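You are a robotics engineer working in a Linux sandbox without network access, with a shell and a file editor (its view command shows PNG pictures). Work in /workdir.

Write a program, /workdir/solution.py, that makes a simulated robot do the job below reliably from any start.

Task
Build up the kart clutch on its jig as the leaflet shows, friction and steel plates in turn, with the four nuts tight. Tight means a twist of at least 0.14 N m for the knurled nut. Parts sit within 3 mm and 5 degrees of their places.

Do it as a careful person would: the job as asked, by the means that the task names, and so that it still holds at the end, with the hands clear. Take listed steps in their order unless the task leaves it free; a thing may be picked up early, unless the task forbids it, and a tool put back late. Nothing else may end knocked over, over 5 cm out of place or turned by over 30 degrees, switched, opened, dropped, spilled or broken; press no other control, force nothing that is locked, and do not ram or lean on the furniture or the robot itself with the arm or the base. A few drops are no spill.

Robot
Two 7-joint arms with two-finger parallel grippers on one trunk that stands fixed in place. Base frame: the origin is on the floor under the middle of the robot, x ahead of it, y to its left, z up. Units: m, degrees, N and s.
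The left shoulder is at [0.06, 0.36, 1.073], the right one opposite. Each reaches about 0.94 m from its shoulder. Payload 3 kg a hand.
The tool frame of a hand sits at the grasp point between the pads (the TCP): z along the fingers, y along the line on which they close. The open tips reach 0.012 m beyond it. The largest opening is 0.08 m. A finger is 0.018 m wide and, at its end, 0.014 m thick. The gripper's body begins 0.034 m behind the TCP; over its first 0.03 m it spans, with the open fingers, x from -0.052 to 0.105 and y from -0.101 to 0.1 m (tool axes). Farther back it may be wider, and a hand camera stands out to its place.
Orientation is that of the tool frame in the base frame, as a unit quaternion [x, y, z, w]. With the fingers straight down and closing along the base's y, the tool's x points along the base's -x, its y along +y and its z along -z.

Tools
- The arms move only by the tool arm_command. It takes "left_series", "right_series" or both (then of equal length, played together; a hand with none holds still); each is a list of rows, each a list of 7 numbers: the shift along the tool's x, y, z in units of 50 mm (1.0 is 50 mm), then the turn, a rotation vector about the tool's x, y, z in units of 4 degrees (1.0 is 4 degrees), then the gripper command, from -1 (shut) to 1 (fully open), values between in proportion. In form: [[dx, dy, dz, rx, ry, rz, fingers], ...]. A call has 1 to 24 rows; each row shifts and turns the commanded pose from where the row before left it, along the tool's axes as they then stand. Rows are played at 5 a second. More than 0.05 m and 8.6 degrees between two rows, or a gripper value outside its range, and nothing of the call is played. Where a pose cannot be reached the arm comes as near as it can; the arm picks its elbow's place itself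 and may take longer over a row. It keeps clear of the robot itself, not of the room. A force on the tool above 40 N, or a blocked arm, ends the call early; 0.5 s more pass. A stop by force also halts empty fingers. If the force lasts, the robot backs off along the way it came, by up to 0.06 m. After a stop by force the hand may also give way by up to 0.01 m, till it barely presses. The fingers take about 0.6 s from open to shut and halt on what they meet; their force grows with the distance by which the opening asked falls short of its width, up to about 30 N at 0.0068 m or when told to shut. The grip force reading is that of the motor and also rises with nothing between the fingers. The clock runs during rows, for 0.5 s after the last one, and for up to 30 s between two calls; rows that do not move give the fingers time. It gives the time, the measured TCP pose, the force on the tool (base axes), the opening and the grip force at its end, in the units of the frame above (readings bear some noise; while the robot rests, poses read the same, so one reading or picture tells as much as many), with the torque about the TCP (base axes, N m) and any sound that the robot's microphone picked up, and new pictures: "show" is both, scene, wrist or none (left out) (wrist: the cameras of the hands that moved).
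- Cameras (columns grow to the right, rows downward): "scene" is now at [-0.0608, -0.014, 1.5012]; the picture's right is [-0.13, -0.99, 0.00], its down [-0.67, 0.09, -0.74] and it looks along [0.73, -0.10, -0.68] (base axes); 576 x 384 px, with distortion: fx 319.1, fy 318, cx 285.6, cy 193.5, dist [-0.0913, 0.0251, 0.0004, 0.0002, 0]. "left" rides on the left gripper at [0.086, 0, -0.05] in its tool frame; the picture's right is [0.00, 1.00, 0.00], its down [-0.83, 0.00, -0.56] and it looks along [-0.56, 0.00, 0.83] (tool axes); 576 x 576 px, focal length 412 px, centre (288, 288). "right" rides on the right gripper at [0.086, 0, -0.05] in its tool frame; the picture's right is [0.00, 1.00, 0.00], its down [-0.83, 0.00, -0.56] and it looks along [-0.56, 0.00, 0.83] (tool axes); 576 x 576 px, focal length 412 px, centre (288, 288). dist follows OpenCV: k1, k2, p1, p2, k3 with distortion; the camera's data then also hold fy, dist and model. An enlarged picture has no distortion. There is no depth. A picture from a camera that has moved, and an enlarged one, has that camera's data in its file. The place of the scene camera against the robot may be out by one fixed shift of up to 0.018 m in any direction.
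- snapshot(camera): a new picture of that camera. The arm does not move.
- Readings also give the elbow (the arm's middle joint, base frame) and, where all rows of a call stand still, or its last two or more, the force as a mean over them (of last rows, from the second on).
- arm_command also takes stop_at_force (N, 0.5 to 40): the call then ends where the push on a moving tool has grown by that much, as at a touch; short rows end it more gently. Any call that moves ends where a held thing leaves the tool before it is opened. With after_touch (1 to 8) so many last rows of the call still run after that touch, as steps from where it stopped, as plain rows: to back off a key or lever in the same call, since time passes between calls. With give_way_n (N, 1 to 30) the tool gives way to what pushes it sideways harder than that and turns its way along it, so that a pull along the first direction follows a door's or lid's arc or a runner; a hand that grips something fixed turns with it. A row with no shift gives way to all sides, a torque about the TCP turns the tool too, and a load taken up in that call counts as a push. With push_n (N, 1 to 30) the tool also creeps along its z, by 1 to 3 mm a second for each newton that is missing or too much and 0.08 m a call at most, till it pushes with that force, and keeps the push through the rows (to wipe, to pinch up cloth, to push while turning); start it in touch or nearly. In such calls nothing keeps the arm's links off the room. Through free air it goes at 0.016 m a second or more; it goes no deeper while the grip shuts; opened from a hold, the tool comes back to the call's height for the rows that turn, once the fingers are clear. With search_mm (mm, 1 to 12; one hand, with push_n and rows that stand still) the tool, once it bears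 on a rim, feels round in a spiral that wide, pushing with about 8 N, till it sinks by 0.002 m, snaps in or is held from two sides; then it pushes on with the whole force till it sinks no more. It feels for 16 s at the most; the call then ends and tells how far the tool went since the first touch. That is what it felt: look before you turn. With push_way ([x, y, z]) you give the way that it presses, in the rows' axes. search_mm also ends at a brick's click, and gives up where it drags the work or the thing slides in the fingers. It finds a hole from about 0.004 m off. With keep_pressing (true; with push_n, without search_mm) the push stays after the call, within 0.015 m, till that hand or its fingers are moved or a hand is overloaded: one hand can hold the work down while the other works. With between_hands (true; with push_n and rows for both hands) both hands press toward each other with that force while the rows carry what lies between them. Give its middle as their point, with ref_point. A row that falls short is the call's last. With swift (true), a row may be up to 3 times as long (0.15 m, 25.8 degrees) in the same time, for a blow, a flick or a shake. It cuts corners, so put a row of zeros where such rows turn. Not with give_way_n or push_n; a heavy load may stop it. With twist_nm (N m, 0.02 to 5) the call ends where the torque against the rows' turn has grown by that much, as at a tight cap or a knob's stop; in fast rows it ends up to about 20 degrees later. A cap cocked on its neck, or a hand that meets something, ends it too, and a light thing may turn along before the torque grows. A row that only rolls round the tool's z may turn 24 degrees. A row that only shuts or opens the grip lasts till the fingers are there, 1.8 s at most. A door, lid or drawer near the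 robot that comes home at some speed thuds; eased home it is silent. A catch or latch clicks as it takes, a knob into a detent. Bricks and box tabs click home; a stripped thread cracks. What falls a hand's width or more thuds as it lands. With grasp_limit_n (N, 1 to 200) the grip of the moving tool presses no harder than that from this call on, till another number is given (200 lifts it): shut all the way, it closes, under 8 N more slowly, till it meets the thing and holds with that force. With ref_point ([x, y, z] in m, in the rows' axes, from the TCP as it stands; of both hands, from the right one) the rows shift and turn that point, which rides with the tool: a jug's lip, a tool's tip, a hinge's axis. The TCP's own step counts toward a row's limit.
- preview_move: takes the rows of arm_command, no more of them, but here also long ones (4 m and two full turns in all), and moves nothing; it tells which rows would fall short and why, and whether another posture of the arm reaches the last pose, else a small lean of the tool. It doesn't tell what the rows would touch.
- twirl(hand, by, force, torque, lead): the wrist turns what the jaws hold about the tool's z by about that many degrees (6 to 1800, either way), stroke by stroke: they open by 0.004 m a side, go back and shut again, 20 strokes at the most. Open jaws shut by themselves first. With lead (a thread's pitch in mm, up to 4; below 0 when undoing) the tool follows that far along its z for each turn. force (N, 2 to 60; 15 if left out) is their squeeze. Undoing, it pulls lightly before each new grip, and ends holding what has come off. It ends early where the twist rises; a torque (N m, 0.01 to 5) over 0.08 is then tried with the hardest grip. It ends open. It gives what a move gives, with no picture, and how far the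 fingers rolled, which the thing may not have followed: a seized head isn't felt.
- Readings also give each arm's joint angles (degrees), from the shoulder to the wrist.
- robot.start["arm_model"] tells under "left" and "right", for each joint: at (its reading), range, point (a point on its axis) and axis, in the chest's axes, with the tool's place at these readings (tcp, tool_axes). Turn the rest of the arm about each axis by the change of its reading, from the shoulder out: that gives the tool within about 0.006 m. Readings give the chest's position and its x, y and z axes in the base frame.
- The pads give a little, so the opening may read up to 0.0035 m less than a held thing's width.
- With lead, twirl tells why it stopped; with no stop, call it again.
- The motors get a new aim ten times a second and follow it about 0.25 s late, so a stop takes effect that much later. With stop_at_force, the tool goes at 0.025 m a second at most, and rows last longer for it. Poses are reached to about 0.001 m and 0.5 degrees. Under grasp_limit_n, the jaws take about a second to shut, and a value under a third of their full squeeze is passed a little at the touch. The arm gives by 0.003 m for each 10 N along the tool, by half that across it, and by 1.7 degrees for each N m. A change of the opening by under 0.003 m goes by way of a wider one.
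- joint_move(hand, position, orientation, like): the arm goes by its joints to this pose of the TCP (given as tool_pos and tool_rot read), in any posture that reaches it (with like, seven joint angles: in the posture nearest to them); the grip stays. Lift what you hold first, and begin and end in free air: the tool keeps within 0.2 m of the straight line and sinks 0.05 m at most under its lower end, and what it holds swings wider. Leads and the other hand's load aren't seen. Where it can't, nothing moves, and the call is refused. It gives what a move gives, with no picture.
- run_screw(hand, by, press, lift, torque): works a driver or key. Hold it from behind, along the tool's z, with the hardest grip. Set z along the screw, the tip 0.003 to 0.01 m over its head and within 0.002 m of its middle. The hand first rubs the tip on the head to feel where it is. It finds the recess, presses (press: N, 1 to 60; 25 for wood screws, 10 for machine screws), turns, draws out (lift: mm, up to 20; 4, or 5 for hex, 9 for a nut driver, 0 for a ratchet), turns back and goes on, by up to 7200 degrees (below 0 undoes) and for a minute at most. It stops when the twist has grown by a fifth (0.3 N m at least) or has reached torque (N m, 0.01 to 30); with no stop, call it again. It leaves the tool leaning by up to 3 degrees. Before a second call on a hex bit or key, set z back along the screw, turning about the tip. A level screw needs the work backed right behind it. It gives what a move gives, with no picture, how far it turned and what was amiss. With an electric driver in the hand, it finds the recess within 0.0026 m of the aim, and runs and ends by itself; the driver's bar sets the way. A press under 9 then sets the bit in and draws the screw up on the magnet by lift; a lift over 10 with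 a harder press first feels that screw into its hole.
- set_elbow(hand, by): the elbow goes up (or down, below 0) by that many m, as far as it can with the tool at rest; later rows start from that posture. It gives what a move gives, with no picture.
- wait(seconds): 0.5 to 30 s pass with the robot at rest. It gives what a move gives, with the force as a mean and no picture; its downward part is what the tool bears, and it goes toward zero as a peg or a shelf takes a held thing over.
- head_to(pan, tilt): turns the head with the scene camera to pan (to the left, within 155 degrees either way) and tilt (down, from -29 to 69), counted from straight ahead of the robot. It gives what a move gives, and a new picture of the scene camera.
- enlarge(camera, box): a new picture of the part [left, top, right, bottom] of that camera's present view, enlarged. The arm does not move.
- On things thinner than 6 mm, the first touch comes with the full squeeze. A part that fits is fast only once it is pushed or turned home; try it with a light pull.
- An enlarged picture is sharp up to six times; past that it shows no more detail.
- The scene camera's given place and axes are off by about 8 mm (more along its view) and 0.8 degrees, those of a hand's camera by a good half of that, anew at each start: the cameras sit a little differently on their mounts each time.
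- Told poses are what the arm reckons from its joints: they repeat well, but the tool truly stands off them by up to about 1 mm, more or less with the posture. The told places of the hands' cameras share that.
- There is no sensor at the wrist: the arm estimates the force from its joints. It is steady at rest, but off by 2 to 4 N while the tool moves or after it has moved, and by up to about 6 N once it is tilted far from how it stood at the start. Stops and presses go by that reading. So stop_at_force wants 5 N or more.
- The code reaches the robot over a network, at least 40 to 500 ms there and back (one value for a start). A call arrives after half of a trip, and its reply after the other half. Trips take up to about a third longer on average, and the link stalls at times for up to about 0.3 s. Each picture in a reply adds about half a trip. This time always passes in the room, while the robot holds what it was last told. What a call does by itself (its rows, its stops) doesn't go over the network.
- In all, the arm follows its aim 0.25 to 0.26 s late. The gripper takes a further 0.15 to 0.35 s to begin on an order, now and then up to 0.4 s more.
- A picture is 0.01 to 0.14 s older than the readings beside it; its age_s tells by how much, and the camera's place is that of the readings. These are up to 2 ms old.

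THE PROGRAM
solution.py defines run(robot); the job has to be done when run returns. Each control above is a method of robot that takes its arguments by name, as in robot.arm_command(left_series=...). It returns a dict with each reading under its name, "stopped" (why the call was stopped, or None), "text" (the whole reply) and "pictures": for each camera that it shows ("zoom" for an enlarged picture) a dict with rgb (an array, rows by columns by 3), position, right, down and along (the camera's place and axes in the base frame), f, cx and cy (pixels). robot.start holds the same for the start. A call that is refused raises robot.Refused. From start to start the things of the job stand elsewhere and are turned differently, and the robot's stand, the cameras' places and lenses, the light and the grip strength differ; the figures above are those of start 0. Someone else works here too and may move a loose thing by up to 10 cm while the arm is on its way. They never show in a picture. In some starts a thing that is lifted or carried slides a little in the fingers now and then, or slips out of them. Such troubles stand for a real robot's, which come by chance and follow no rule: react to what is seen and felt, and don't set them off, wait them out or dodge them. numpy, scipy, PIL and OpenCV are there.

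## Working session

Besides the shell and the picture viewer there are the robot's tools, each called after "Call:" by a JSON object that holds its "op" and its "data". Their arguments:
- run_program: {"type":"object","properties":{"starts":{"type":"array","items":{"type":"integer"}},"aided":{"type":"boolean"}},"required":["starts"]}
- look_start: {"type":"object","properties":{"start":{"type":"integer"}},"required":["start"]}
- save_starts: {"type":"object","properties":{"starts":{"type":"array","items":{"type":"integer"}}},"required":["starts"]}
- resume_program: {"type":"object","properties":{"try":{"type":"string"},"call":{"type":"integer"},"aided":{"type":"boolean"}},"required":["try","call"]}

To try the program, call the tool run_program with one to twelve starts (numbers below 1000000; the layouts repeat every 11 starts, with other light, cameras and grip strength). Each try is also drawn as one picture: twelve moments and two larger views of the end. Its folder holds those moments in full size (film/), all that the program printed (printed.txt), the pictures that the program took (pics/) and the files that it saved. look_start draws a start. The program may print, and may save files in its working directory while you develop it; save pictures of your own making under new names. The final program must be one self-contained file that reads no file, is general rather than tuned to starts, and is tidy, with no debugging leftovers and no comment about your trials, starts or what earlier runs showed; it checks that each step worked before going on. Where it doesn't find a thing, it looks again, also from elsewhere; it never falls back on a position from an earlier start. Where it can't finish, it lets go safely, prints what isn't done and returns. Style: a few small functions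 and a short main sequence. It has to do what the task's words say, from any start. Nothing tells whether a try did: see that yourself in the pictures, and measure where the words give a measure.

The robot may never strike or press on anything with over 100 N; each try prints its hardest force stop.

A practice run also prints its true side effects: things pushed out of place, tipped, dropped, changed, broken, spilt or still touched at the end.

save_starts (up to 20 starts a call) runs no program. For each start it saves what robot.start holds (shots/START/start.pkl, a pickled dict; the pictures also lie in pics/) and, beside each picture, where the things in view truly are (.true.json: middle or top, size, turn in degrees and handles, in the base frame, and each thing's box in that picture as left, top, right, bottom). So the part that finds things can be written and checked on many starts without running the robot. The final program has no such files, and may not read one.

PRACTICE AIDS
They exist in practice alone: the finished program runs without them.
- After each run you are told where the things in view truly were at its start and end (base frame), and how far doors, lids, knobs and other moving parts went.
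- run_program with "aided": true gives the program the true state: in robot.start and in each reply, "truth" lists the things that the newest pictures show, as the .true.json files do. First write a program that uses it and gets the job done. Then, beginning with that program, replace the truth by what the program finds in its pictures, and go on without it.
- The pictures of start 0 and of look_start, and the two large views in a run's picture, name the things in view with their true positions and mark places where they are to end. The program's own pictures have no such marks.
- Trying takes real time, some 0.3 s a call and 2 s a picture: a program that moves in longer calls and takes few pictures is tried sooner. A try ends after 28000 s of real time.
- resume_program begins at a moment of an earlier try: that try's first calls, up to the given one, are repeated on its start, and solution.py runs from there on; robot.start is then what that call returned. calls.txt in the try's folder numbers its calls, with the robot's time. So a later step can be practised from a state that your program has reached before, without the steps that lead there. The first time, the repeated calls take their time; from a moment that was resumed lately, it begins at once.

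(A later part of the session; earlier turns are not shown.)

```bash
cd /workdir && ls && wc -l src/*.py && cat src/a_geometry.py src/b_shapes.py
```

```text
__pycache__
dev
pics
runs
shots
solution.py
src
src_020
start0
tmp
  112 src/a_geometry.py
  148 src/b_shapes.py
  329 src/c_vision.py
  151 src/d_arm.py
  203 src/e_bench.py
  256 src/f_handling.py
   66 src/g_nuts.py
  169 src/h_main.py
 1434 total
"""Builds up the kart clutch on its jig, part by part, in the order of the leaflet.

The hand cameras are first calibrated on the jig's label. Each part is then found by fitting a
model of its edges to the pictures: on the bench, in the fingers and at last in its seat.
Lengths are in mm and angles in degrees. Poses are 4 x 4 matrices in the robot's base frame.
"""
import itertools
from dataclasses import dataclass, field

import cv2
import numpy as np
from scipy.optimize import least_squares
from scipy.spatial.transform import Rotation


class Setback(Exception):
    """A step did not work out."""


class Missing(Exception):
    """A step cannot be done, however often it is tried."""


# ---------------------------------------------------------------- geometry

def pose(at=(0, 0, 0), turn=(0, 0, 0)):
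    """The pose at a point, turned by a rotation vector."""
    matrix = np.eye(4)
    matrix[:3, :3] = Rotation.from_rotvec(np.array(turn, float), degrees=True).as_matrix()
    matrix[:3, 3] = at
    return matrix


def level(at, yaw=0.0):
    return pose(at, (0, 0, yaw))


def shifted(frame, by):
    return pose(by) @ frame


def raised(frame, by):
    return shifted(frame, (0, 0, by))


def spun(frame, angle):
    """A pose turned about its own z axis."""
    return frame @ level((0, 0, 0), angle)


def tipped(frame, turn, height):
    """A pose turned by a rotation vector in its own axes, about the point at that height on its z axis."""
    return frame @ pose((0, 0, height), turn) @ pose((0, 0, -height))


def nudged(frame, change):
    """A pose shifted by change[:3] and turned about its own origin by change[3:], in base axes."""
    return pose(frame[:3, 3] + change[:3], change[3:]) @ shifted(frame, -frame[:3, 3])


def carry(frame, points):
    """Points given in a frame, in the axes of its parent."""
    return np.asarray(points, float) @ frame[:3, :3].T + frame[:3, 3]


def inverse(frame):
    return np.linalg.inv(frame)


def turn_of(frame):
    return Rotation.from_matrix(frame[:3, :3]).as_rotvec(degrees=True)


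def yaw_of(frame):
    return np.degrees(np.arctan2(frame[1, 0] - frame[0, 1], frame[0, 0] + frame[1, 1]))


def tilt_of(frame):
    return np.degrees(np.arccos(np.clip(frame[2, 2], -1, 1)))


def bearing_of(vector):
    return np.degrees(np.arctan2(vector[1], vector[0]))


def heading(angle):
    return np.array([np.cos(np.radians(angle)), np.sin(np.radians(angle)), 0.0])


def wrap(angle, period=360.0):
    return (angle + period / 2) % period - period / 2


def apart(a, b):
    """The level distance between two poses."""
    return np.linalg.norm(a[:2, 3] - b[:2, 3])


def grid(*axes):
    return np.stack(np.meshgrid(*axes, indexing="ij"), -1).reshape(-1, len(axes))


def span(half, step):
    count = int(np.ceil(half / step - 1e-9))
    return np.arange(-count, count + 1) * step


def lattice(reach, step):
    """Shifts within a reach along x, y and z."""
    return grid(*(span(half, step) for half in reach))


# ---------------------------------------------------------------- the parts

def ring(radius, z, at=(0, 0), count=None):
    """Points of a level circle, each with its tangent."""
    angle = np.linspace(0, 2 * np.pi, count or int(np.clip(3 * radius, 24, 96)), endpoint=False)
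    cos, sin, zero = np.cos(angle), np.sin(angle), 0 * angle
    return np.stack([at[0] + radius * cos, at[1] + radius * sin, z + zero, -sin, cos, zero], 1)


def outline(corners, count=3):
    """Points along the straight lines from corner to corner, each with its tangent."""
    corners, share = np.array(corners, float), (np.arange(count)[:, None] + 1) / (count + 1)
    return np.vstack([np.hstack([a + share * (b - a), np.tile((b - a) / np.linalg.norm(b - a), (count, 1))])
                      for a, b in zip(corners, corners[1:])])


def around(edges, count, first=0.0):
    """Edges repeated at equal angles round the z axis."""
    turns = [level((0, 0, 0), first + 360 * k / count) for k in range(count)]
    return np.vstack([np.hstack([carry(turn, edges[:, :3]), carry(turn, edges[:, 3:])]) for turn in turns])


def tube(inner, outer, bottom, top, at=(0, 0)):
    """The signed distance from an upright tube, as a function of points."""
    def distance(points):
        radius = np.hypot(points[..., 0] - at[0], points[..., 1] - at[1])
        across = np.maximum(radius - outer, inner - radius if inner else -np.inf)
        return np.maximum(across, np.maximum(bottom - points[..., 2], points[..., 2] - top))
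    return distance


def block(low, high):
    """The signed distance from a box, as a function of points."""
    low, high = np.array(low, float), np.array(high, float)
    return lambda points: np.maximum(low - points, points - high).max(-1)


@dataclass(eq=False)
class Shape:
    """A kind of part, with the origin in the middle of its underside."""
    name: str
    radius: float
    height: float
    edges: list
    solids: list
    rods: list = field(default_factory=list)  # upright cylinders whose sides show: x, y, radius, bottom, top
    period: float = 0.0                       # the turn after which it looks the same; 0 if round
    stand: float = 0.0                        # how far over the bench it is laid out
    colour: str = "grey"
    face: list = field(default_factory=list)  # circles that show this colour: radius, height
    waist: float = 0.0                        # the height at which its widest part begins
    topples: float = 0.0                      # its tilt when it has fallen over; 0 if it does not

    def distance(self, points):
        return np.min([solid(points) for solid in self.solids], 0)

    def resting(self, at, yaw, tilt):
        """Its pose with the middle over a point of a surface, and its top leaning toward `yaw`."""
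        cos, sin, _ = heading(tilt)
        drop = self.radius * sin + (self.height / 2 - self.waist) * cos
        return tipped(level(np.add(at, (0, 0, drop - self.height / 2)), yaw), (0, tilt, 0), self.height / 2)


@dataclass(eq=False)
class Thing:
    shape: Shape
    pose: np.ndarray
    score: float = 1.0

    @property
    def middle(self):
        return carry(self.pose, (0, 0, self.shape.height / 2))

    def distance(self, points):
        return self.shape.distance(carry(inverse(self.pose), points))

    def matches(self, other):
        return self.shape is other.shape and apart(self.pose, other.pose) < 4


def square(half, z, count=5):
    return around(outline([(half, -half, z), (half, half, z)], count), 4)


POSTS = [tuple(27.5 * heading(45 + 90 * k)[:2]) for k in range(4)]
LABEL = np.array([[-6.6, -45, 0], [-6.6, 45, 0], [6.6, -45, 0], [6.6, 45, 0]])
LABEL_ON_JIG = np.array([-59.0, 0, 10.5])

SHAFT = Shape("shaft", 8, 53.4, [square(4.0, 53.4), square(5.8, 50.8)], [tube(0, 4, 43, 53)])
STUD = Shape("stud", 3, 103, [ring(2.2, 103)], [tube(0, 2.8, 86, 102.4)], rods=[(0, 0, 3, 96, 101.5)])
JIG = Shape("jig", 100, 53.4, [ring(20.7, 22), ring(21.7, 21), *SHAFT.edges],
            [block((-70, -70, 0), (70, 70, 10)), tube(0, 21.5, 10, 22), tube(0, 7.8, 22, 43), tube(0, 4, 43, 53)],
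            rods=[(0, 0, 8, 24, 41)], period=90)
SLEEVE = Shape("bronze sleeve", 12.5, 18,
               [ring(9.4, 18), ring(11.75, 18), ring(8.7, 17.3), ring(12.45, 17.3), ring(12.45, 0.7)],
               [tube(8.9, 12.3, 0, 17.4)], rods=[(0, 0, 12.45, 2, 16)], colour="yellow", face=[(10.6, 18)],
               topples=90)
BASKET = Shape("clutch basket", 63, 47,
               [ring(13.2, 15.3), ring(61.6, 15), ring(61.6, 9.5),
                around(outline([(59.2, -14.1, 47), (60.9, 0, 47), (59.2, 14.1, 47)], 4), 8, 22.5),
                around(outline([(56.8, -13.6, 47), (58.4, 0, 47), (56.8, 13.6, 47)], 4), 8, 22.5),
                around(outline([(54.7, -14.5, 42), (54.7, -14.5, 16), (56.6, 0, 15.3), (54.7, 14.5, 16),
                                (54.7, 14.5, 42)], 3), 8, 22.5)],
               [tube(13.3, 61.2, 0, 15), tube(57, 61, 15, 46.5)], period=45, face=[(35, 15.3)])
WASHER = Shape("thrust washer", 18, 3,
               [ring(9.4, 3), ring(17.3, 3), ring(8.7, 2.3), ring(17.95, 2.3), ring(8.7, 0.5), ring(17.95, 0.5)],
               [tube(8.9, 17.7, 0.7, 2.4)], stand=9, face=[(13.4, 3)])
HUB = Shape("clutch hub", 54, 60,
            [ring(54, 4), ring(54, 0), ring(13, 18), ring(32.2, 17.4), square(6.15, 18),
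             around(outline([(35, -7.2, 18), (36.7, -7.6, 18), (37.7, 0, 18), (36.7, 7.6, 18), (35, 7.2, 18)], 2), 8)]
            + [ring(2.2, 60, at, 12) for at in POSTS],
            [tube(0, 53.7, 0, 3.8), tube(32.4, 36.5, 0, 17.5), tube(8, 12.8, 0, 17.8)]
            + [tube(0, 4.8, 0, 43, at) for at in POSTS] + [tube(0, 2.8, 0, 59.5, at) for at in POSTS],
            rods=[(*at, 5, 20, 42) for at in POSTS] + [(*at, 3, 47, 58) for at in POSTS], period=90, face=[(46, 4)])
FRICTION = Shape("friction plate", 61, 3.4,
                 [ring(40.2, 2.8), ring(41, 3.2), ring(54.3, 3.2),
                  around(outline([(55, -6.1, 2.8), (60.5, -6.1, 2.8), (60.5, 6.1, 2.8), (55, 6.1, 2.8)]), 8),
                  around(outline([(42, -1.2, 3.2), (53, -1.2, 3.2)]), 16),
                  around(outline([(42, 1.2, 3.2), (53, 1.2, 3.2)]), 16)],
                 [tube(40.4, 54.6, 0, 2.7)], period=45, stand=12, colour="brown", face=[(47.5, 3.2)])
STEEL = Shape("steel plate", 54, 2.2,
              [ring(54, 2.2), around(outline([(38.3, -8.8, 2.2), (39.3, 0, 2.2), (38.3, 8.8, 2.2)]), 8),
               around(outline([(39, -3.6, 2.2), (35, -3.6, 2.2), (35, 3.6, 2.2), (39, 3.6, 2.2)], 4), 8, 22.5)],
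              [tube(39.5, 53.8, 0, 2.1)], period=45, stand=12, face=[(47, 2.2)])
PUSHER = Shape("pusher", 11, 20,
               [ring(10.95, 12), ring(10.95, 8), ring(4.0, 20), ring(4.8, 19.2), ring(4.8, 12)],
               [tube(0, 10.7, 8, 11.8), tube(0, 4.6, 0, 19.3)], rods=[(0, 0, 4.8, 13, 19)], stand=8, face=[(8, 12), (2, 20)],
               waist=8, topples=50)
BEARING = Shape("release bearing", 13, 8,
                [ring(5.8, 8), ring(8.1, 8), ring(10.3, 8), ring(12.3, 8), ring(5.05, 7.3)],
                [tube(5.3, 12.7, 0, 7.4)], face=[(9.2, 8)], topples=90)
PRESSURE = Shape("pressure plate", 54, 16,
                 [ring(54, 5), ring(54, 0), ring(8.6, 16), ring(7.8, 15.2), ring(16.2, 16), ring(17, 15.2)]
                 + [ring(5.6, 5, at) for at in POSTS],
                 [tube(17, 53.7, 0, 4.8), tube(8, 16.8, 0, 15.3)], period=90, stand=12, colour="red", face=[(44, 5)])
SPRING = Shape("clutch spring", 8.5, 28,
               [ring(6.6, 28), ring(7.9, 28), ring(5.9, 27.3), ring(8.4, 27.3), ring(8.4, 0.8)],
               [tube(6.2, 8.2, 0, 27.3)], colour="blue", face=[(7.2, 28)], topples=90)
NUT = Shape("knurled nut", 11, 11,
            [ring(2.9, 11), ring(10.65, 11, count=48), ring(10.65, 0, count=48)],
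            [tube(3.1, 10.3, 0, 10.8)], rods=[(0, 0, 10.9, 1, 10)], colour="yellow", face=[(6.8, 11)], topples=90)
RAILS = Shape("rails", 80, 12, [], [block((-75, y - 4, 0), (75, y + 4, 12)) for y in (-30, 30)])
STAND = Shape("stand", 25, 16, [], [tube(0, 25, 0, 16)])

KIT = {SLEEVE: 1, BASKET: 1, WASHER: 1, HUB: 1, FRICTION: 3, STEEL: 2, PUSHER: 1, BEARING: 1,
       PRESSURE: 1, SPRING: 4, NUT: 4}
```

```bash
cd /workdir && cat src/c_vision.py
```

```text
# ---------------------------------------------------------------- seeing

class View:
    """A picture with the pose of its camera. `blind` lists what may hide things in it."""
    BINS = 12

    def __init__(self, picture, mount=np.eye(4), blind=()):
        self.told = np.eye(4)
        self.told[:3] = np.column_stack([picture["right"], picture["down"], picture["along"],
                                         1000 * np.array(picture["position"])])
        self.camera = self.told @ mount
        self.rgb, self.focal, self.blind = picture["rgb"], picture["f"], list(blind)
        self.centre = np.array([picture["cx"], picture["cy"]]) - 0.5
        smooth = cv2.GaussianBlur(np.sqrt(self.rgb.astype(np.float32) + 5), (0, 0), 1.0)
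        self.slope = [cv2.Sobel(smooth, -1, dx, 1 - dx) / 8 for dx in (1, 0)]
        self.grain = 4 * np.median(np.sqrt((self.slope[0] ** 2 + self.slope[1] ** 2).sum(-1))) + 0.02
        self._maps = {}

    @property
    def eye(self):
        return self.camera[:3, 3]

    def project(self, points):
        local = (points - self.eye) @ self.camera[:3, :3]
        return local[..., :2] / np.maximum(local[..., 2:], 1) * self.focal + self.centre

    def on_level(self, pixels, z):
        """Where the rays through pixels meet the level z."""
        plane = (np.asarray(pixels, float) - self.centre) / self.focal
        rays = np.concatenate([plane, np.ones_like(plane[..., :1])], -1) @ self.camera[:3, :3].T
        return self.eye + rays * (z - self.eye[2]) / np.minimum(rays[..., 2:], -1e-3)

    def inside(self, pixels):
        return ((pixels > 3) & (pixels < np.array(self.rgb.shape[1::-1]) - 4)).all(-1)

    def scale(self, point):
        """Pixels to the mm at a point."""
        return self.focal / max((point - self.eye) @ self.camera[:3, 2], 1)

    def across(self, pixels, normals):
        """How clearly an edge runs through each pixel, square to its normal: 0 to 1."""
        dx, dy = (sample(slope, pixels) for slope in self.slope)
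        nx, ny = normals[..., :1], normals[..., 1:]
        clear = np.linalg.norm(dx * nx + dy * ny, axis=-1) - 0.7 * np.linalg.norm(dx * ny - dy * nx, axis=-1)
        clear = np.maximum(clear, 0)
        return clear / (clear + self.grain)

    def edge_maps(self, slack):
        """For each direction, how clear an edge there is within `slack` pixels: 0 to 255."""
        slack = int(round(slack))
        if slack not in self._maps:
            if 0 not in self._maps:
                dx, dy = self.slope
                xx, xy, yy = (dx * dx).sum(-1), (dx * dy).sum(-1), (dy * dy).sum(-1)
                maps = []
                for cos, sin, _ in (heading(180 * k / self.BINS).astype(np.float32) for k in range(self.BINS)):
                    power = np.clip(cos * cos * xx + 2 * cos * sin * xy + sin * sin * yy, 0, xx + yy)
                    clear = np.maximum(np.sqrt(power) - 1.5 * np.sqrt(xx + yy - power), 0)
                    maps.append((255 * clear / (clear + self.grain)).astype(np.uint8))
                self._maps[0] = np.array(maps)
            disc = cv2.getStructuringElement(cv2.MORPH_ELLIPSE, (2 * slack + 1,) * 2)
            self._maps[slack] = np.array([cv2.blur(cv2.dilate(m, disc), (slack + 1 | 1,) * 2) for m in self._maps[0]])
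        return self._maps[slack]


def sample(image, pixels):
    rows = pixels.reshape(len(pixels), -1, 2).astype(np.float32)
    values = cv2.remap(image, rows[..., 0], rows[..., 1], cv2.INTER_LINEAR)
    return values.reshape(pixels.shape[:-1] + image.shape[2:])


def unhidden(view, shape, where, points):
    """Those of a part's points, given in its own frame, that nothing hides."""
    way = carry(inverse(where), view.eye) - points[:, :3]
    way /= np.linalg.norm(way, axis=1, keepdims=True)
    rays = points[:, None, :3] + way[:, None] * np.r_[1:12:1.0, 12:90:2.0, 90:170:6.0][:, None]
    hidden = (shape.distance(rays) < 0).any(1)
    for thing in view.blind:
        hidden |= (thing.distance(carry(where, rays)) < 0).any(1)
    return points[~hidden]


def edges_in_view(view, shape, where):
    """The edge points that show of a part at a pose, with the outlines of its rods."""
    eye, edges = carry(inverse(where), view.eye), list(shape.edges)
    for x, y, radius, bottom, top in shape.rods:
        offset = eye[:2] - (x, y)
        graze = np.degrees(np.arccos(radius / max(np.linalg.norm(offset), radius)))
        for side in (-1, 1):
            foot = np.array([x, y, 0]) + radius * heading(bearing_of(offset) + side * graze)
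            edges.append(outline([foot + (0, 0, bottom), foot + (0, 0, top)], 8))
    return unhidden(view, shape, where, np.vstack(edges))


def trace(view, edges, where):
    """The pixels of edge points and the normals of the edges in the picture."""
    pixels = view.project(carry(where, edges[:, :3]))
    way = view.project(carry(where, edges[:, :3] + 0.1 * edges[:, 3:])) - pixels
    return pixels, way[:, ::-1] * (1, -1) / (np.linalg.norm(way, axis=1, keepdims=True) + 1e-9)


def match(view, edges, where, shifts, step):
    """How well the edges show with the part at `where` moved by each of the shifts."""
    maps = view.edge_maps(0.6 * step * view.scale(where[:3, 3]))
    normals = trace(view, edges, where)[1]
    bins = np.round(np.arctan2(normals[:, 1], normals[:, 0]) / np.pi * view.BINS).astype(int) % view.BINS
    pixels = view.project(carry(where, edges[:, :3]) + shifts[:, None])
    seen = view.inside(pixels)
    column, row = np.moveaxis(np.where(seen[..., None], pixels + 0.5, 0).astype(int), -1, 0)
    return (maps[bins, row, column] * seen).sum(1) / 255 / np.maximum(seen.sum(1), 0.6 * len(edges))


def search(view, shape, starts, shifts, step):
    """The best of the start poses, each moved by each of the shifts, which lie about `step` apart."""
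    best, best_score = starts[0], -1
    for start in starts:
        edges = edges_in_view(view, shape, start)
        if len(edges) > 10:
            scores = match(view, edges[::1 + len(edges) // 250], start, shifts, step)
            if scores.max() > best_score:
                best, best_score = shifted(start, shifts[scores.argmax()]), scores.max()
    return best


def edge_offsets(view, edges, where, reach):
    """For each edge point: its normal, how far along that the nearest edge lies, and how clear it is."""
    pixels, normals = trace(view, edges, where)
    steps = span(reach + 1, 0.5)
    clear = view.across(pixels[:, None] + steps[:, None] * normals[:, None], normals[:, None])
    left, middle, right = clear[:, :-2], clear[:, 1:-1], clear[:, 2:]
    peaks = middle * (middle >= left) * (middle > right) * np.exp(-0.5 * (steps[1:-1] / (0.7 * reach)) ** 2)
    pick = np.arange(len(edges)), peaks.argmax(1)
    fine = 0.25 * (left[pick] - right[pick]) / np.minimum(left[pick] - 2 * middle[pick] + right[pick], -1e-6)
    weight = middle[pick] * (peaks[pick] > 0) * view.inside(pixels)
    return normals, steps[1:-1][pick[1]] + np.clip(fine, -0.5, 0.5), weight


def refine(views, shape, where, give, prior=None, start=0.8):
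    """Fits a pose to the edges in the views. `give` is how far each of its six numbers may leave the prior."""
    prior = where if prior is None else prior
    stiffness = np.diag(1 / np.maximum(give, 1e-3) ** 2)
    for reach in start * np.array([1, 0.7, 0.5, 0.35, 0.3, 0.3]):
        off = np.r_[where[:3, 3] - prior[:3, 3], turn_of(where @ inverse(prior))]
        normal, right = stiffness.copy(), -stiffness @ off
        for view in views:
            edges, scale = edges_in_view(view, shape, where), view.scale(where[:3, 3])
            if len(edges) < 10:
                continue
            pixel_reach = max(reach * scale, 1.5)
            normals, offsets, weight = edge_offsets(view, edges, where, pixel_reach)
            here = view.project(carry(where, edges[:, :3]))
            slopes = np.stack([((view.project(carry(nudged(where, 0.01 * unit), edges[:, :3])) - here)
                                * normals).sum(1) / 0.01 for unit in np.eye(6)], 1)
            weight = weight ** 2 / (1 + (2 * offsets / pixel_reach) ** 2) ** 2 / max(0.3 * scale, 1) ** 2
            normal += slopes.T @ (slopes * weight[:, None])
            right += slopes.T @ (offsets * weight)
        where = nudged(where, np.linalg.solve(normal, right))
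    return Thing(shape, where, np.mean([quality(view, shape, where) for view in views]))


def quality(view, shape, where):
    """How much better the part's edges show at this pose than they would by chance: about 0 to 1."""
    edges = edges_in_view(view, shape, where)
    if len(edges) < 10:
        return 0.0
    pixels, normals = trace(view, edges, where)
    seen, slack = view.inside(pixels), max(0.2 * view.scale(where[:3, 3]), 0.6)
    near = pixels[:, None] + np.linspace(-slack, slack, 5)[:, None] * normals[:, None]
    clear = view.across(near, normals[:, None]).max(1)
    return float((clear * seen).sum() / max(seen.sum(), 0.6 * len(edges), 30))


def colour_mask(rgb, colour):
    red, green, blue = np.moveaxis(rgb.astype(np.float32) + 1, -1, 0)
    warm = (red > 1.25 * blue) & (red > 0.95 * green)
    bench = (2 * green > 1.12 * (red + blue)) & (green > red)
    return {"blue": (blue > 1.25 * red) & (blue > 1.1 * green), "red": red > 2.2 * green,
            "yellow": warm & (red < 2.0 * green) & (green > 1.3 * blue), "brown": warm & (red > 1.2 * green),
            "grey": (np.maximum(red, blue) < 1.45 * np.minimum(red, blue)) & ~bench, "bench": bench}[colour]


def colour_share(view, colour, places, circles):
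    """How much of the level circles (radius, height) round each of the places shows that colour."""
    points = np.vstack([ring(*circle, count=12)[:, :3] for circle in circles])
    pixels = view.project(np.reshape(places, (-1, 1, 3)) + points)
    return (colour_mask(sample(view.rgb, pixels), colour) & view.inside(pixels)).mean(1)


def coloured_circles(shape, where):
    """Level circles round the middle of a part, on which its colour shows."""
    if tilt_of(where) > 40:
        return [(min(shape.radius, shape.height) / 3, 0)]
    return [(radius, z - shape.height / 2) for radius, z in shape.face]


def shows_colour(view, thing):
    """Whether a part has the colour of its kind."""
    shape = thing.shape
    if tilt_of(thing.pose) > 40:
        return colour_share(view, shape.colour, thing.middle, coloured_circles(shape, thing.pose))[0] > 0.4
    face = unhidden(view, shape, thing.pose, np.vstack([ring(*circle, count=50) for circle in shape.face]))
    pixels = view.project(carry(thing.pose, face[:, :3]))
    return len(face) > 2 and colour_mask(sample(view.rgb, pixels), shape.colour).mean() > 0.6


def search_step(shape):
    return 0.06 * shape.radius ** 0.8 + 0.4


def locate(view, shape, guess, reach):
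    """The part within `reach` of the guess, at the same height and tilt but at any turn about its axis."""
    step, angles = search_step(shape), np.arange(0, shape.period or 1, 3.0)
    found = search(view, shape, [spun(guess, angle) for angle in angles[::len(angles) // 3 + 1]],
                   lattice((reach, reach, 0), step), step)
    found = search(view, shape, [spun(found, angle) for angle in angles], lattice((2 * step, 2 * step, 0), step / 2), step / 2)
    return refine([view], shape, found, (9, 9, 0, 0, 0, 9 * bool(shape.period)), start=step)


def pin_down(view, thing, eye):
    """The whole pose of a part that has been seen from `eye`, at whatever distance and tilt it lies there."""
    shape, fits = thing.shape, []

    def climb(where, tilt, step, toward, depth):
        ray = (toward - where[:3, 3]) / np.linalg.norm(toward - where[:3, 3])
        shifts = lattice((3 * step, 3 * step, 0), step)[:, None] + span(depth, depth / 6)[:, None] * ray
        starts = [tipped(where, tilt * heading(way), shape.height / 2) for way in range(0, 360, 45) if tilt]
        return search(view, shape, [where, *starts], shifts.reshape(-1, 3), step)

    for tilt in (0, 10, 20):
        where = climb(thing.pose, tilt, 1.5 * search_step(shape), eye, 18)
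        for finer in (6, 3):
            where = climb(where, finer, search_step(shape) * finer / 6, view.eye, 1.5 * finer)
        where = locate(view, shape, where, 1).pose if shape.period else where
        fits.append(refine([view], shape, where, (3, 3, 3, 5, 5, 5), start=search_step(shape)))
    best = max(fits, key=lambda fit: fit.score)
    if tilt_of(best.pose) < 2:
        best.pose = level(best.pose[:3, 3], yaw_of(best.pose))
    return best


def spot(view, shape, rests, jig=None):
    """The parts of one kind that may be on the bench, or also on the jig, in one of the resting poses."""
    step, found = 1.5 * search_step(shape), []
    circles, middle = coloured_circles(shape, rests[0]), Thing(shape, rests[0]).middle
    corners = view.on_level(grid([0, view.rgb.shape[1]], [0, view.rgb.shape[0]]), middle[2])[:, :2]
    low, high = np.maximum(corners.min(0), view.eye[:2] - 520), np.minimum(corners.max(0), view.eye[:2] + 520)
    for tile in grid(np.arange(low[0], high[0] + 35, 70), np.arange(low[1], high[1] + 35, 70), [0]):
        shifts = tile + lattice((35, 35, 0), step)
        colour = colour_share(view, shape.colour, middle + shifts, circles)
        shifts, colour = shifts[colour > 0.45], colour[colour > 0.45]
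        if len(shifts):
            near = colour_share(view, "bench", rests[0][:3, 3] + shifts, [(shape.radius + 22, 0)]) > 0.2
            if jig:
                near |= np.linalg.norm((shifts - jig.pose[:3, 3])[:, :2], axis=1) < 90
            for start in [shifted(rest, tile) for rest in rests if near.any()]:
                edges = edges_in_view(view, shape, start)
                if len(edges) > 10:
                    scores = match(view, edges[::1 + len(edges) // 90], start, shifts[near] - tile, step) * (0.3 + colour[near])
                    found += [Thing(shape, shifted(start, shifts[near][k] - tile), scores[k]) for k in np.argsort(-scores)[:30]]
    things = []
    for thing in sorted(found, key=lambda thing: -thing.score):
        if thing.score > 0.35 and all(np.linalg.norm(thing.middle - other.middle) > 1.3 * shape.radius for other in things):
            things.append(thing)
    things = [locate(view, shape, thing.pose, 1.5 * step) for thing in things[:KIT[shape] + 2]]
    for thing in things:
        thing.score *= 0.4 + 0.6 * colour_share(view, shape.colour, thing.middle, circles)[0]
    return things


def rails_under(view, plate):
    """The wooden rails on which a plate lies."""
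    bars = grid(span(66, 2), (-30, 30), [0])
    frames = [level(plate.pose[:3, 3], yaw) for yaw in range(0, 180, 2)]
    bare = [colour_mask(sample(view.rgb, view.project(carry(frame, bars))), "bench").mean() for frame in frames]
    return Thing(RAILS, raised(frames[np.argmin(bare)], -RAILS.height))


def label_corners(view, z):
    """The corner pixels of the jig's yellow label, in the order of LABEL, and its rough pose; or None."""
    red, green, blue = np.moveaxis(view.rgb.astype(np.float32), -1, 0)
    mask = (green > 1.45 * blue + 8) & (red > 0.92 * green) & (red < 1.4 * green)
    for contour in cv2.findContours(mask.astype(np.uint8), cv2.RETR_EXTERNAL, cv2.CHAIN_APPROX_NONE)[0]:
        if len(contour) < 60 or not view.inside(contour[:, 0]).all():
            continue
        box = cv2.minAreaRect(view.on_level(contour[:, 0], z)[:, :2].astype(np.float32))
        if abs(max(box[1]) - 90) < 12 and abs(min(box[1]) - 13.5) < 5:
            loop = np.c_[cv2.boxPoints(box), np.full(4, z)]
            long = max(np.diff(loop[:3], axis=0), key=np.linalg.norm)
            axes = level(loop.mean(0), wrap(bearing_of(long) - 90, 180))
            order = np.argsort((carry(inverse(axes), loop)[:, :2] > 0) @ (2, 1))
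            return sharpen_corners(view, view.project(loop))[order], axes
    return None


def sharpen_corners(view, corners):
    """Moves the sides of a bright four-sided patch onto its edges."""
    bright = cv2.GaussianBlur(view.rgb[..., :2].astype(np.float32).sum(-1), (0, 0), 0.7)
    for reach in (5, 3, 2):
        sides, steps = [], span(reach, 0.25)
        for a, b in zip(corners, np.roll(corners, -1, 0)):
            inward = (b - a)[::-1] * (1, -1) / np.linalg.norm(b - a)
            inward *= np.sign((corners.mean(0) - a) @ inward)
            points = a + (b - a) * np.linspace(0.15, 0.85, 40)[:, None]
            rise = np.gradient(sample(bright, points[:, None] + steps[:, None] * inward), axis=1)
            rise = np.maximum(rise - 0.5 * rise.max(1, keepdims=True), 0) + 1e-9
            points += (rise @ steps / rise.sum(1))[:, None] * inward
            dx, dy, x, y = cv2.fitLine(points.astype(np.float32), cv2.DIST_HUBER, 0.3, 0.01, 0.01).ravel().astype(float)
            sides.append(np.cross((x, y, 1), (x + dx, y + dy, 1)))
        crossings = np.cross(np.roll(sides, 1, 0), sides)
        corners = crossings[:, :2] / crossings[:, 2:]
    return corners


def solve_mount(sightings, label, doubt):
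    """How the camera truly sits on its mount, the label's pose (known to `doubt` mm) and each sighting's misfit."""
    def misfit(x):
        corners, rows = carry(level(x[6:9], x[9]), LABEL), []
        for view, pixels in sightings:
            local = carry(inverse(view.told @ pose(x[:3], x[3:6])), corners)
            rows.append((local[:, :2] - (pixels - view.centre) / view.focal * local[:, 2:]).ravel())
        return np.array(rows)

    def cost(x):
        return np.r_[misfit(x).ravel() / 0.15, x[:3] / 5, x[3:6] / 0.8, (x[6:9] - label[:3, 3]) / doubt]

    x = least_squares(cost, np.r_[np.zeros(6), label[:3, 3], yaw_of(label)], loss="soft_l1").x
    return pose(x[:3], x[3:6]), level(x[6:9], x[9]), np.sqrt((misfit(x) ** 2).mean(1))
```

```bash
cd /workdir && cat src/d_arm.py src/e_bench.py
```

```text
# ---------------------------------------------------------------- the arms

DOWN = pose(turn=(0, 180, 0))
TIP = 12.0            # how far the fingertips reach beyond the TCP
FINGER = 14.0         # the thickness of a fingertip
STRETCH = 712.0       # the longest distance from shoulder to wrist that is asked of an arm


def tool_pose(at, yaw, lean=0.0):
    """Fingers down at `at`, with the camera looking along `yaw` and the fingers leaning that way."""
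    return level(at, yaw) @ pose(turn=(0, -lean, 0)) @ DOWN


def hand_boxes(gap):
    """Fingers, body, camera and housing as boxes in the tool frame."""
    boxes = [((-21, -101, -64), (21, 101, -34)), ((-31, -101, -100), (31, 101, -64)),
             ((-53, -18, -75), (-25, 18, -34)), ((70, -16, -75), (105, 16, -36))]
    for side in (-1, 1):
        for half_width, inner, outer, back, front in ((9, 0, FINGER, -7, TIP), (10, 7, 20, -20, -7), (11, 7, 27, -34, -20)):
            near, far = sorted(side * (gap / 2 + np.array([inner, outer])))
            boxes.append(((-half_width, near, back), (half_width, far, front)))
    return boxes


def hand_points(gap):
    return np.vstack([grid(*(np.linspace(a, b, 2 + int((b - a) / 5)) for a, b in zip(low[:2], high[:2])), [high[2]])
                      for low, high in hand_boxes(gap)])


def hand_depth(tool):
    """How far the open hand reaches below its TCP."""
    return -(hand_points(80) @ tool[2, :3]).min()


class Arm:
    def __init__(self, robot, side):
        self.robot, self.side, self.reply = robot, side, robot.start
        self.sign = 1 if side == "left" else -1
        shoulder = robot.start["arm_model"][side]["point"][0]
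        self.shoulder = 1000 * (np.array(shoulder) + robot.start["chest position"])
        whole = View(robot.start["pictures"][side])
        self.camera, self.focal, self.pixels = inverse(self.pose) @ whole.told, whole.focal, len(whole.rgb)
        self.mount = np.eye(4)
        self.asked_gap = 80.0

    def reading(self, name):
        return np.array(self.reply[f"{self.side}_{name}"], float)

    @property
    def pose(self):
        return pose(1000 * self.reading("tool_pos"), Rotation.from_quat(self.reading("tool_rot")).as_rotvec(degrees=True))

    @property
    def gap(self):
        return 1000 * float(self.reading("grip_width"))

    @property
    def force(self):
        return self.reading("wrist_force")

    def azimuth(self, point):
        return bearing_of(point - self.shoulder)

    def wrist_turn(self, tool):
        """The tool's yaw, counted from the middle of the range of the last joint."""
        return wrap(yaw_of(tool @ DOWN) - self.azimuth(tool[:3, 3]) + 47 * self.sign)

    def slack(self, tool):
        """How much further the arm could stretch at this pose."""
        offset = carry(tool, (0, 0, -207)) - self.shoulder
        along = offset @ tool[:3, 2]
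        return STRETCH - np.hypot(along, np.sqrt(offset @ offset - along ** 2) - 88)

    def reaches(self, tool):
        return self.slack(tool) >= 0 and abs(self.wrist_turn(tool)) < 150

    def path(self, goal, speed):
        """Poses from here to the goal, one for each row, with the wrist turning the way that it can."""
        ends = []
        for tool in (self.pose, goal):
            yaw = self.wrist_turn(tool) + self.azimuth(tool[:3, 3]) - 47 * self.sign
            ends.append(np.r_[tool[:3, 3], turn_of(tool @ DOWN @ level((0, 0, 0), -yaw))[:2], yaw])
        change = ends[1] - ends[0]
        rows = max(np.linalg.norm(change[:3]) / (speed / 5), np.linalg.norm(change[3:]) / min(7.8, speed / 12))
        steps = [0.4, 0.8] + [1.0] * int(np.ceil(rows - 2.4)) + [0.8, 0.4] if rows > 2 else [1.0] * int(rows + 1)
        stages = ends[0] + np.outer(np.r_[0, np.cumsum(steps)] / sum(steps), change)
        return [pose(s[:3], (*s[3:5], 0)) @ level((0, 0, 0), s[5]) @ DOWN for s in stages]

    def play(self, poses, gaps=None, **options):
        """Goes through the poses, one for each row after the first. Tells whether a stop that was asked for came."""
        gaps = np.clip(gaps or [self.asked_gap] * (len(poses) - 1), 0, 80).tolist()
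        steps = [inverse(a) @ b for a, b in zip(poses, poses[1:])]
        rows = [[*(step[:3, 3] / 50).tolist(), *(turn_of(step) / 4).tolist(), gap / 40 - 1] for step, gap in zip(steps, gaps)]
        self.asked_gap = gaps[-1]
        for first in range(0, len(rows), 24):
            self.reply = self.robot.arm_command(**{f"{self.side}_series": rows[first:first + 24]}, **options)
            why = self.reply["stopped"]
            if why and ("left the tool" in why or not options.keys() - {"swift"}):
                raise Setback(f"the {self.side} arm was {why}")
            if why:
                return True
        return False

    def move(self, goal, speed=230.0, settle=0, **options):
        """Goes straight to the goal at `speed` mm/s. Tells whether a stop that was asked for came."""
        stopped = self.play(self.path(goal, speed) + [goal] * settle, **options)
        if not stopped and np.linalg.norm(self.pose[:3, 3] - goal[:3, 3]) > 15:
            raise Setback(f"the {self.side} arm fell short")
        return stopped

    def feel(self, goal):
        """Goes gently toward the goal, as far as it can without pushing."""
        return self.move(goal, settle=2, stop_at_force=6)

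    def line_up(self, goal):
        """Goes gently to the goal, and comes again from a little higher if the tool ends beside it."""
        for tries_left in (2, 1, 0):
            if self.feel(goal) or apart(self.pose, goal) < 0.7 or not tries_left:
                return
            note("line up", self.pose[:3, 3] - goal[:3, 3])
            self.move(raised(goal, 4), 60)

    def set_gap(self, gap):
        self.play([self.pose] * 2, [gap])

    def look(self, at=None, size=0.0, blind=()):
        """A picture of the hand's camera: the whole view, or one enlarged to `size` mm round a point."""
        fingers = Shape("fingers", 0, 0, [], [block(*box) for box in hand_boxes(self.gap)[4:]])
        if at is None:
            picture = self.robot.snapshot(camera=self.side)["pictures"][self.side]
        else:
            local = carry(inverse(self.pose @ self.camera @ self.mount), at)
            zoom, limit = self.focal / max(local[2], 30), self.pixels
            half = int(np.clip(zoom * size / 2, limit / 12, limit / 2))
            u, v = np.clip(zoom * local[:2] + limit / 2, half, limit - half).astype(int).tolist()
            picture = self.robot.enlarge(camera=self.side, box=[u - half, v - half, u + half, v + half])["pictures"]["zoom"]
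        return View(picture, self.mount, [Thing(fingers, self.pose), *blind])

    def close_up(self, thing, margin, blind=()):
        return self.look(thing.middle, 2.3 * thing.shape.radius + thing.shape.height / 2 + margin, blind)

    def viewpoint(self, at, yaw, lean, distance, aside=0.0):
        """A pose in reach that shows a point from at least that distance, `aside` degrees over the picture's middle."""
        turn = tool_pose((0, 0, 0), self.azimuth(at) + yaw, lean)
        for extra in range(0, 400, 10):
            tool = shifted(turn, at - carry(turn @ self.camera @ pose(turn=(aside, 0, 0)), (0, 0, distance + extra)))
            if self.reaches(tool):
                return tool
        return None


# ---------------------------------------------------------------- the bench

BENCH_HEIGHT = 740.0  # a first guess, until the label has been measured
LABEL_VIEWS = {"right": [(0, 15, 230, 0), (-80, 0, 200, 0), (-10, 0, 150, 12), (0, -10, 300, 15), (70, 0, 200, -8),
                         (150, -10, 220, 0)],
               "left": [(-50, 10, 300, -15), (0, 20, 240, 0), (0, 0, 300, -12), (50, 10, 300, -15)]}
STATIONS = [[(-205, -300, 0, 0), (-205, 0, 0, 0), (-205, 300, 0, 0)],
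            [(-170, 170, 50, -8), (-130, -90, -40, -8), (-130, -330, 35, -8)]]


class Bench:
    """The two arms and what is known of the things before them."""

    def __init__(self, robot):
        self.left, self.right = Arm(robot, "left"), Arm(robot, "right")
        self.z, self.jig, self.label = BENCH_HEIGHT, None, None
        self.loose, self.built, self.stands, self.views = [], [], [], []

    def safe_height(self):
        """A height over the top of everything."""
        tops = [thing.pose[2, 3] + thing.shape.height for thing in self.loose + self.built]
        return max(tops + [self.z + HUB.height]) + 10

    def travel(self, arm, goal, below=0.0, **options):
        """Goes up, across and down to the goal. `below` is how far a load reaches under the TCP."""
        here = arm.pose
        high = self.safe_height() + max(below, hand_depth(here), hand_depth(goal))
        if high > here[2, 3] + 3:
            arm.move(raised(here, high - here[2, 3]), 150)
        if high > goal[2, 3] + 3:
            arm.move(raised(goal, high - goal[2, 3]))
        arm.move(goal, 230 if goal[2, 3] > high - 3 else 120, **options)

    def park(self, arm):
        self.travel(arm, tool_pose((480, 480 * arm.sign, self.z + 300), 0), below=70)

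    def find_label(self):
        for y in (-150, -400, 100):
            self.right.move(tool_pose((630, y, self.z + 260), 0))
            found = label_corners(self.right.look(), self.z + LABEL_ON_JIG[2])
            if found:
                return found[1]
        raise Setback("the jig was not found")

    def sight_label(self, arm):
        """Views of the label from all round, each with the pixels of its corners."""
        at, sightings = self.label[:3, 3], []
        for extra in (0, 60):
            for yaw, lean, distance, aside in LABEL_VIEWS[arm.side]:
                tool = arm.viewpoint(at, yaw, lean, distance + extra, aside)
                if tool is not None:
                    arm.move(tool, settle=2)
                    view = arm.look(at, 125)
                    found = label_corners(view, at[2])
                    sightings += [(view, found[0])] if found else []
            if len(sightings) >= len(LABEL_VIEWS[arm.side]) - 1 and np.median(solve_mount(sightings, self.label, 30)[2]) < 0.3:
                return sightings
        raise Setback(f"the {arm.side} camera could not be calibrated")

    def feel_height(self, jig):
        """The height of the bench, from a light touch on top of the jig's shaft."""
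        arm, touch = self.right, tool_pose(carry(jig, (0, 6, SHAFT.height + TIP)), 0)
        arm.asked_gap = 0
        arm.move(raised(touch, 30))
        arm.move(raised(touch, 6), 60, settle=2)
        felt = arm.feel(raised(touch, -7))
        z = arm.pose[2, 3] - TIP - SHAFT.height
        note("felt", felt, z, jig[2, 3], arm.force)
        arm.move(raised(touch, 30), 100)
        arm.asked_gap = 80
        return z if felt and abs(z - jig[2, 3]) < 4 else jig[2, 3]

    def measure_jig(self):
        """Calibrates the right camera and finds the jig's shaft."""
        arm, views = self.right, []
        self.label = self.find_label()
        sightings = self.sight_label(arm)
        arm.mount, self.label, _ = solve_mount(sightings, self.label, 30)
        self.z = self.feel_height(self.label @ pose(-LABEL_ON_JIG))
        self.label[2, 3] = self.z + LABEL_ON_JIG[2]
        arm.mount, self.label, misfit = solve_mount(sightings, self.label, (30, 30, 0.05))
        note("calibration", arm.mount[:3, 3], turn_of(arm.mount), self.label[:3, 3], yaw_of(self.label), misfit)
        guess = self.label @ pose(-LABEL_ON_JIG)
        for yaw in (60, 0):
            arm.move(tool_pose(carry(guess, (-10, 0, 110)), yaw), settle=2)
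            views.append(arm.look(carry(guess, (0, 0, 35)), 70))
        found = search(views[-1], JIG, [guess], lattice((4, 4, 0), 0.5), 0.5)
        self.jig = refine(views, JIG, found, (9, 9, 0.3, 0, 0, 0.2))
        note("jig", self.jig.pose[:3, 3], yaw_of(self.jig.pose), self.jig.score, guess[:3, 3])
        if self.jig.score < 0.35:
            raise Setback("the jig's shaft was not found")

    def calibrate_left(self):
        self.park(self.right)
        self.left.mount = solve_mount(self.sight_label(self.left), self.label, 1.0)[0]
        self.park(self.left)

    def lacks(self, shape):
        return sum(thing.shape is shape for thing in self.loose + self.built) < KIT[shape]

    def survey(self, wanted=None, stations=STATIONS[0], strays=()):
        """Looks over the bench and lists the loose parts. A wanted kind is also sought fallen over or on the jig."""
        self.right.asked_gap, self.views = 80, []
        for x, y, yaw, lean in stations:
            self.travel(self.right, tool_pose((*self.jig.pose[:2, 3] + (x, y), self.z + 260), yaw, lean), settle=1)
            self.views.append(self.right.look())
        known, self.loose = self.loose, list(strays)
        seen = [(thing, view) for shape in filter(self.lacks, KIT) for view in self.views
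                for thing in spot(view, shape, [level((0, 0, self.z + shape.stand))])]
        keep_survey(self, seen)
        for old in known:
            if self.lacks(old.shape) and any(thing.score > 0.3 and old.matches(thing) for thing, _ in seen):
                self.loose.append(old)
        self.take_stock(seen, trust=0.5 if wanted is None else 1, heaped=False)
        if wanted and self.lacks(wanted):
            seen = [(thing, view) for rests in self.rests_of(wanted) for view in self.views
                    for thing in spot(view, wanted, rests, self.jig)]
            keep_survey(self, seen)
            self.take_stock(seen, trust=1, heaped=True)
        note("survey", len(self.loose) + len(self.built), [(t.shape.name[-6:], *t.pose[:2, 3].round().astype(int).tolist(), round(float(t.score), 2)) for t in self.loose])

    def rests_of(self, shape):
        """Sets of poses in which a part may have come to rest after a fall."""
        upright = [[level((0, 0, self.z + height))] for height in (0, 15, 38, 62, 90)]
        yaws = range(0, 180 if shape.topples == 90 else 360, 15)
        return upright + [[shape.resting((0, 0, self.z + 3), yaw, shape.topples) for yaw in yaws]] * bool(shape.topples)

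    def take_stock(self, seen, trust, heaped):
        """Adds the best of the parts seen to the list. One that scores under `trust` is first looked at closely."""
        tried = []
        for thing, view in sorted(seen, key=lambda entry: -entry[0].score - 0.15 * (entry[0].shape.radius > 50)):
            if thing.score > 0.28 and self.lacks(thing.shape) and self.has_room(thing, heaped):
                if not any(thing.matches(other) for other in tried):
                    tried.append(thing)
                    sure = thing if thing.score > trust else self.examine(thing, view.eye)
                    self.loose += [sure] if sure and self.has_room(sure, heaped) else []

    def has_room(self, thing, heaped):
        """Whether none of the known things could account for this one. In a heap, large parts may overlap others."""
        def clashes(other):
            radii = thing.shape.radius + other.shape.radius
            return apart(thing.pose, other.pose) < radii * (0.2 if heaped and radii > 50 else 0.8)

        return (not any(map(clashes, self.loose)) and (heaped or apart(thing.pose, self.jig.pose) > 80)
                and all(np.linalg.norm(thing.pose[:3, 3] - other.pose[:3, 3]) > 5 for other in self.built))

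    def examine(self, thing, eye):
        """The part with its whole pose, from a close look; None if it is not there."""
        arm, distance = self.right, 1.2 * (self.safe_height() + 70 - thing.middle[2]) + thing.shape.radius
        for yaw, lean in ((0, 0), (45, 10)):
            tool = arm.viewpoint(thing.middle, yaw, lean, distance)
            if tool is not None:
                self.travel(arm, tool, settle=2)
                view = arm.close_up(thing, 35, self.built)
                found = pin_down(view, thing, eye)
                keep(view, [found], guess=pack(thing), eye=eye); note("examined", desc(found), found.pose[:3, 3] - thing.pose[:3, 3], shows_colour(view, found), truth(arm, thing.shape, found))
                if found.score > 0.45 and shows_colour(view, found):
                    return found
                if found.score < 0.3:
                    break
        return None

    def note_stands(self):
        """Lists what the parts are laid out on."""
        for thing in self.loose:
            if thing.shape.stand:
                small = Thing(STAND, level((*thing.pose[:2, 3], self.z)))
                self.stands.append(rails_under(self.view_of(thing.pose), thing) if thing.shape.radius > 50 else small)

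    def view_of(self, where):
        return min(self.views, key=lambda view: apart(view.camera, where))

    def find(self, shape):
        """The loose parts of that kind, or only one that lies on the jig. Looks again, from elsewhere, if none is known."""
        for stations in (None, *STATIONS):
            if stations:
                self.survey(shape, stations)
            things = sorted((thing for thing in self.loose if thing.shape is shape),
                            key=lambda thing: apart(thing.pose, self.jig.pose))
            if things and apart(things[0].pose, self.jig.pose) < 65 + shape.radius:
                return things[:1]
            if things:
                return sorted(things, key=lambda thing: np.linalg.norm(thing.pose[:2, 3] - self.right.shoulder[:2]))
        raise Missing(f"no {shape.name} was found")

    def free_places(self, thing):
        """Where a part could be set down: the empty rails if it is a plate, and the nearest spots of bare bench."""
        shape, others = thing.shape, [other for other in self.loose if other is not thing]

        def free(place):
            return (np.linalg.norm(place[:2, 3] - self.right.shoulder[:2]) < 785
                    and apart(place, self.jig.pose) > 140 + shape.radius / 2 and apart(place, thing.pose) > 20
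                    and all(apart(place, other.pose) > shape.radius + other.shape.radius + 18 for other in others))

        def bare(place):
            circles = [(share * (shape.radius + 12), 0) for share in (0.3, 0.6, 0.8, 1)]
            return all(colour_share(self.view_of(place), "bench", place[:3, 3], [circle])[0] > 0.9 for circle in circles)

        rails = [raised(stand.pose, RAILS.height) for stand in self.stands if stand.shape is RAILS and shape.stand > 10]
        spots = [level(at, yaw_of(thing.pose)) for at in grid(span(280, 20), span(440, 20), [0]) + self.jig.pose[:3, 3]]
        spots = sorted(filter(free, spots), key=lambda place: apart(place, thing.pose))
        return list(filter(free, rails)), list(itertools.islice(filter(bare, spots), 30))
```

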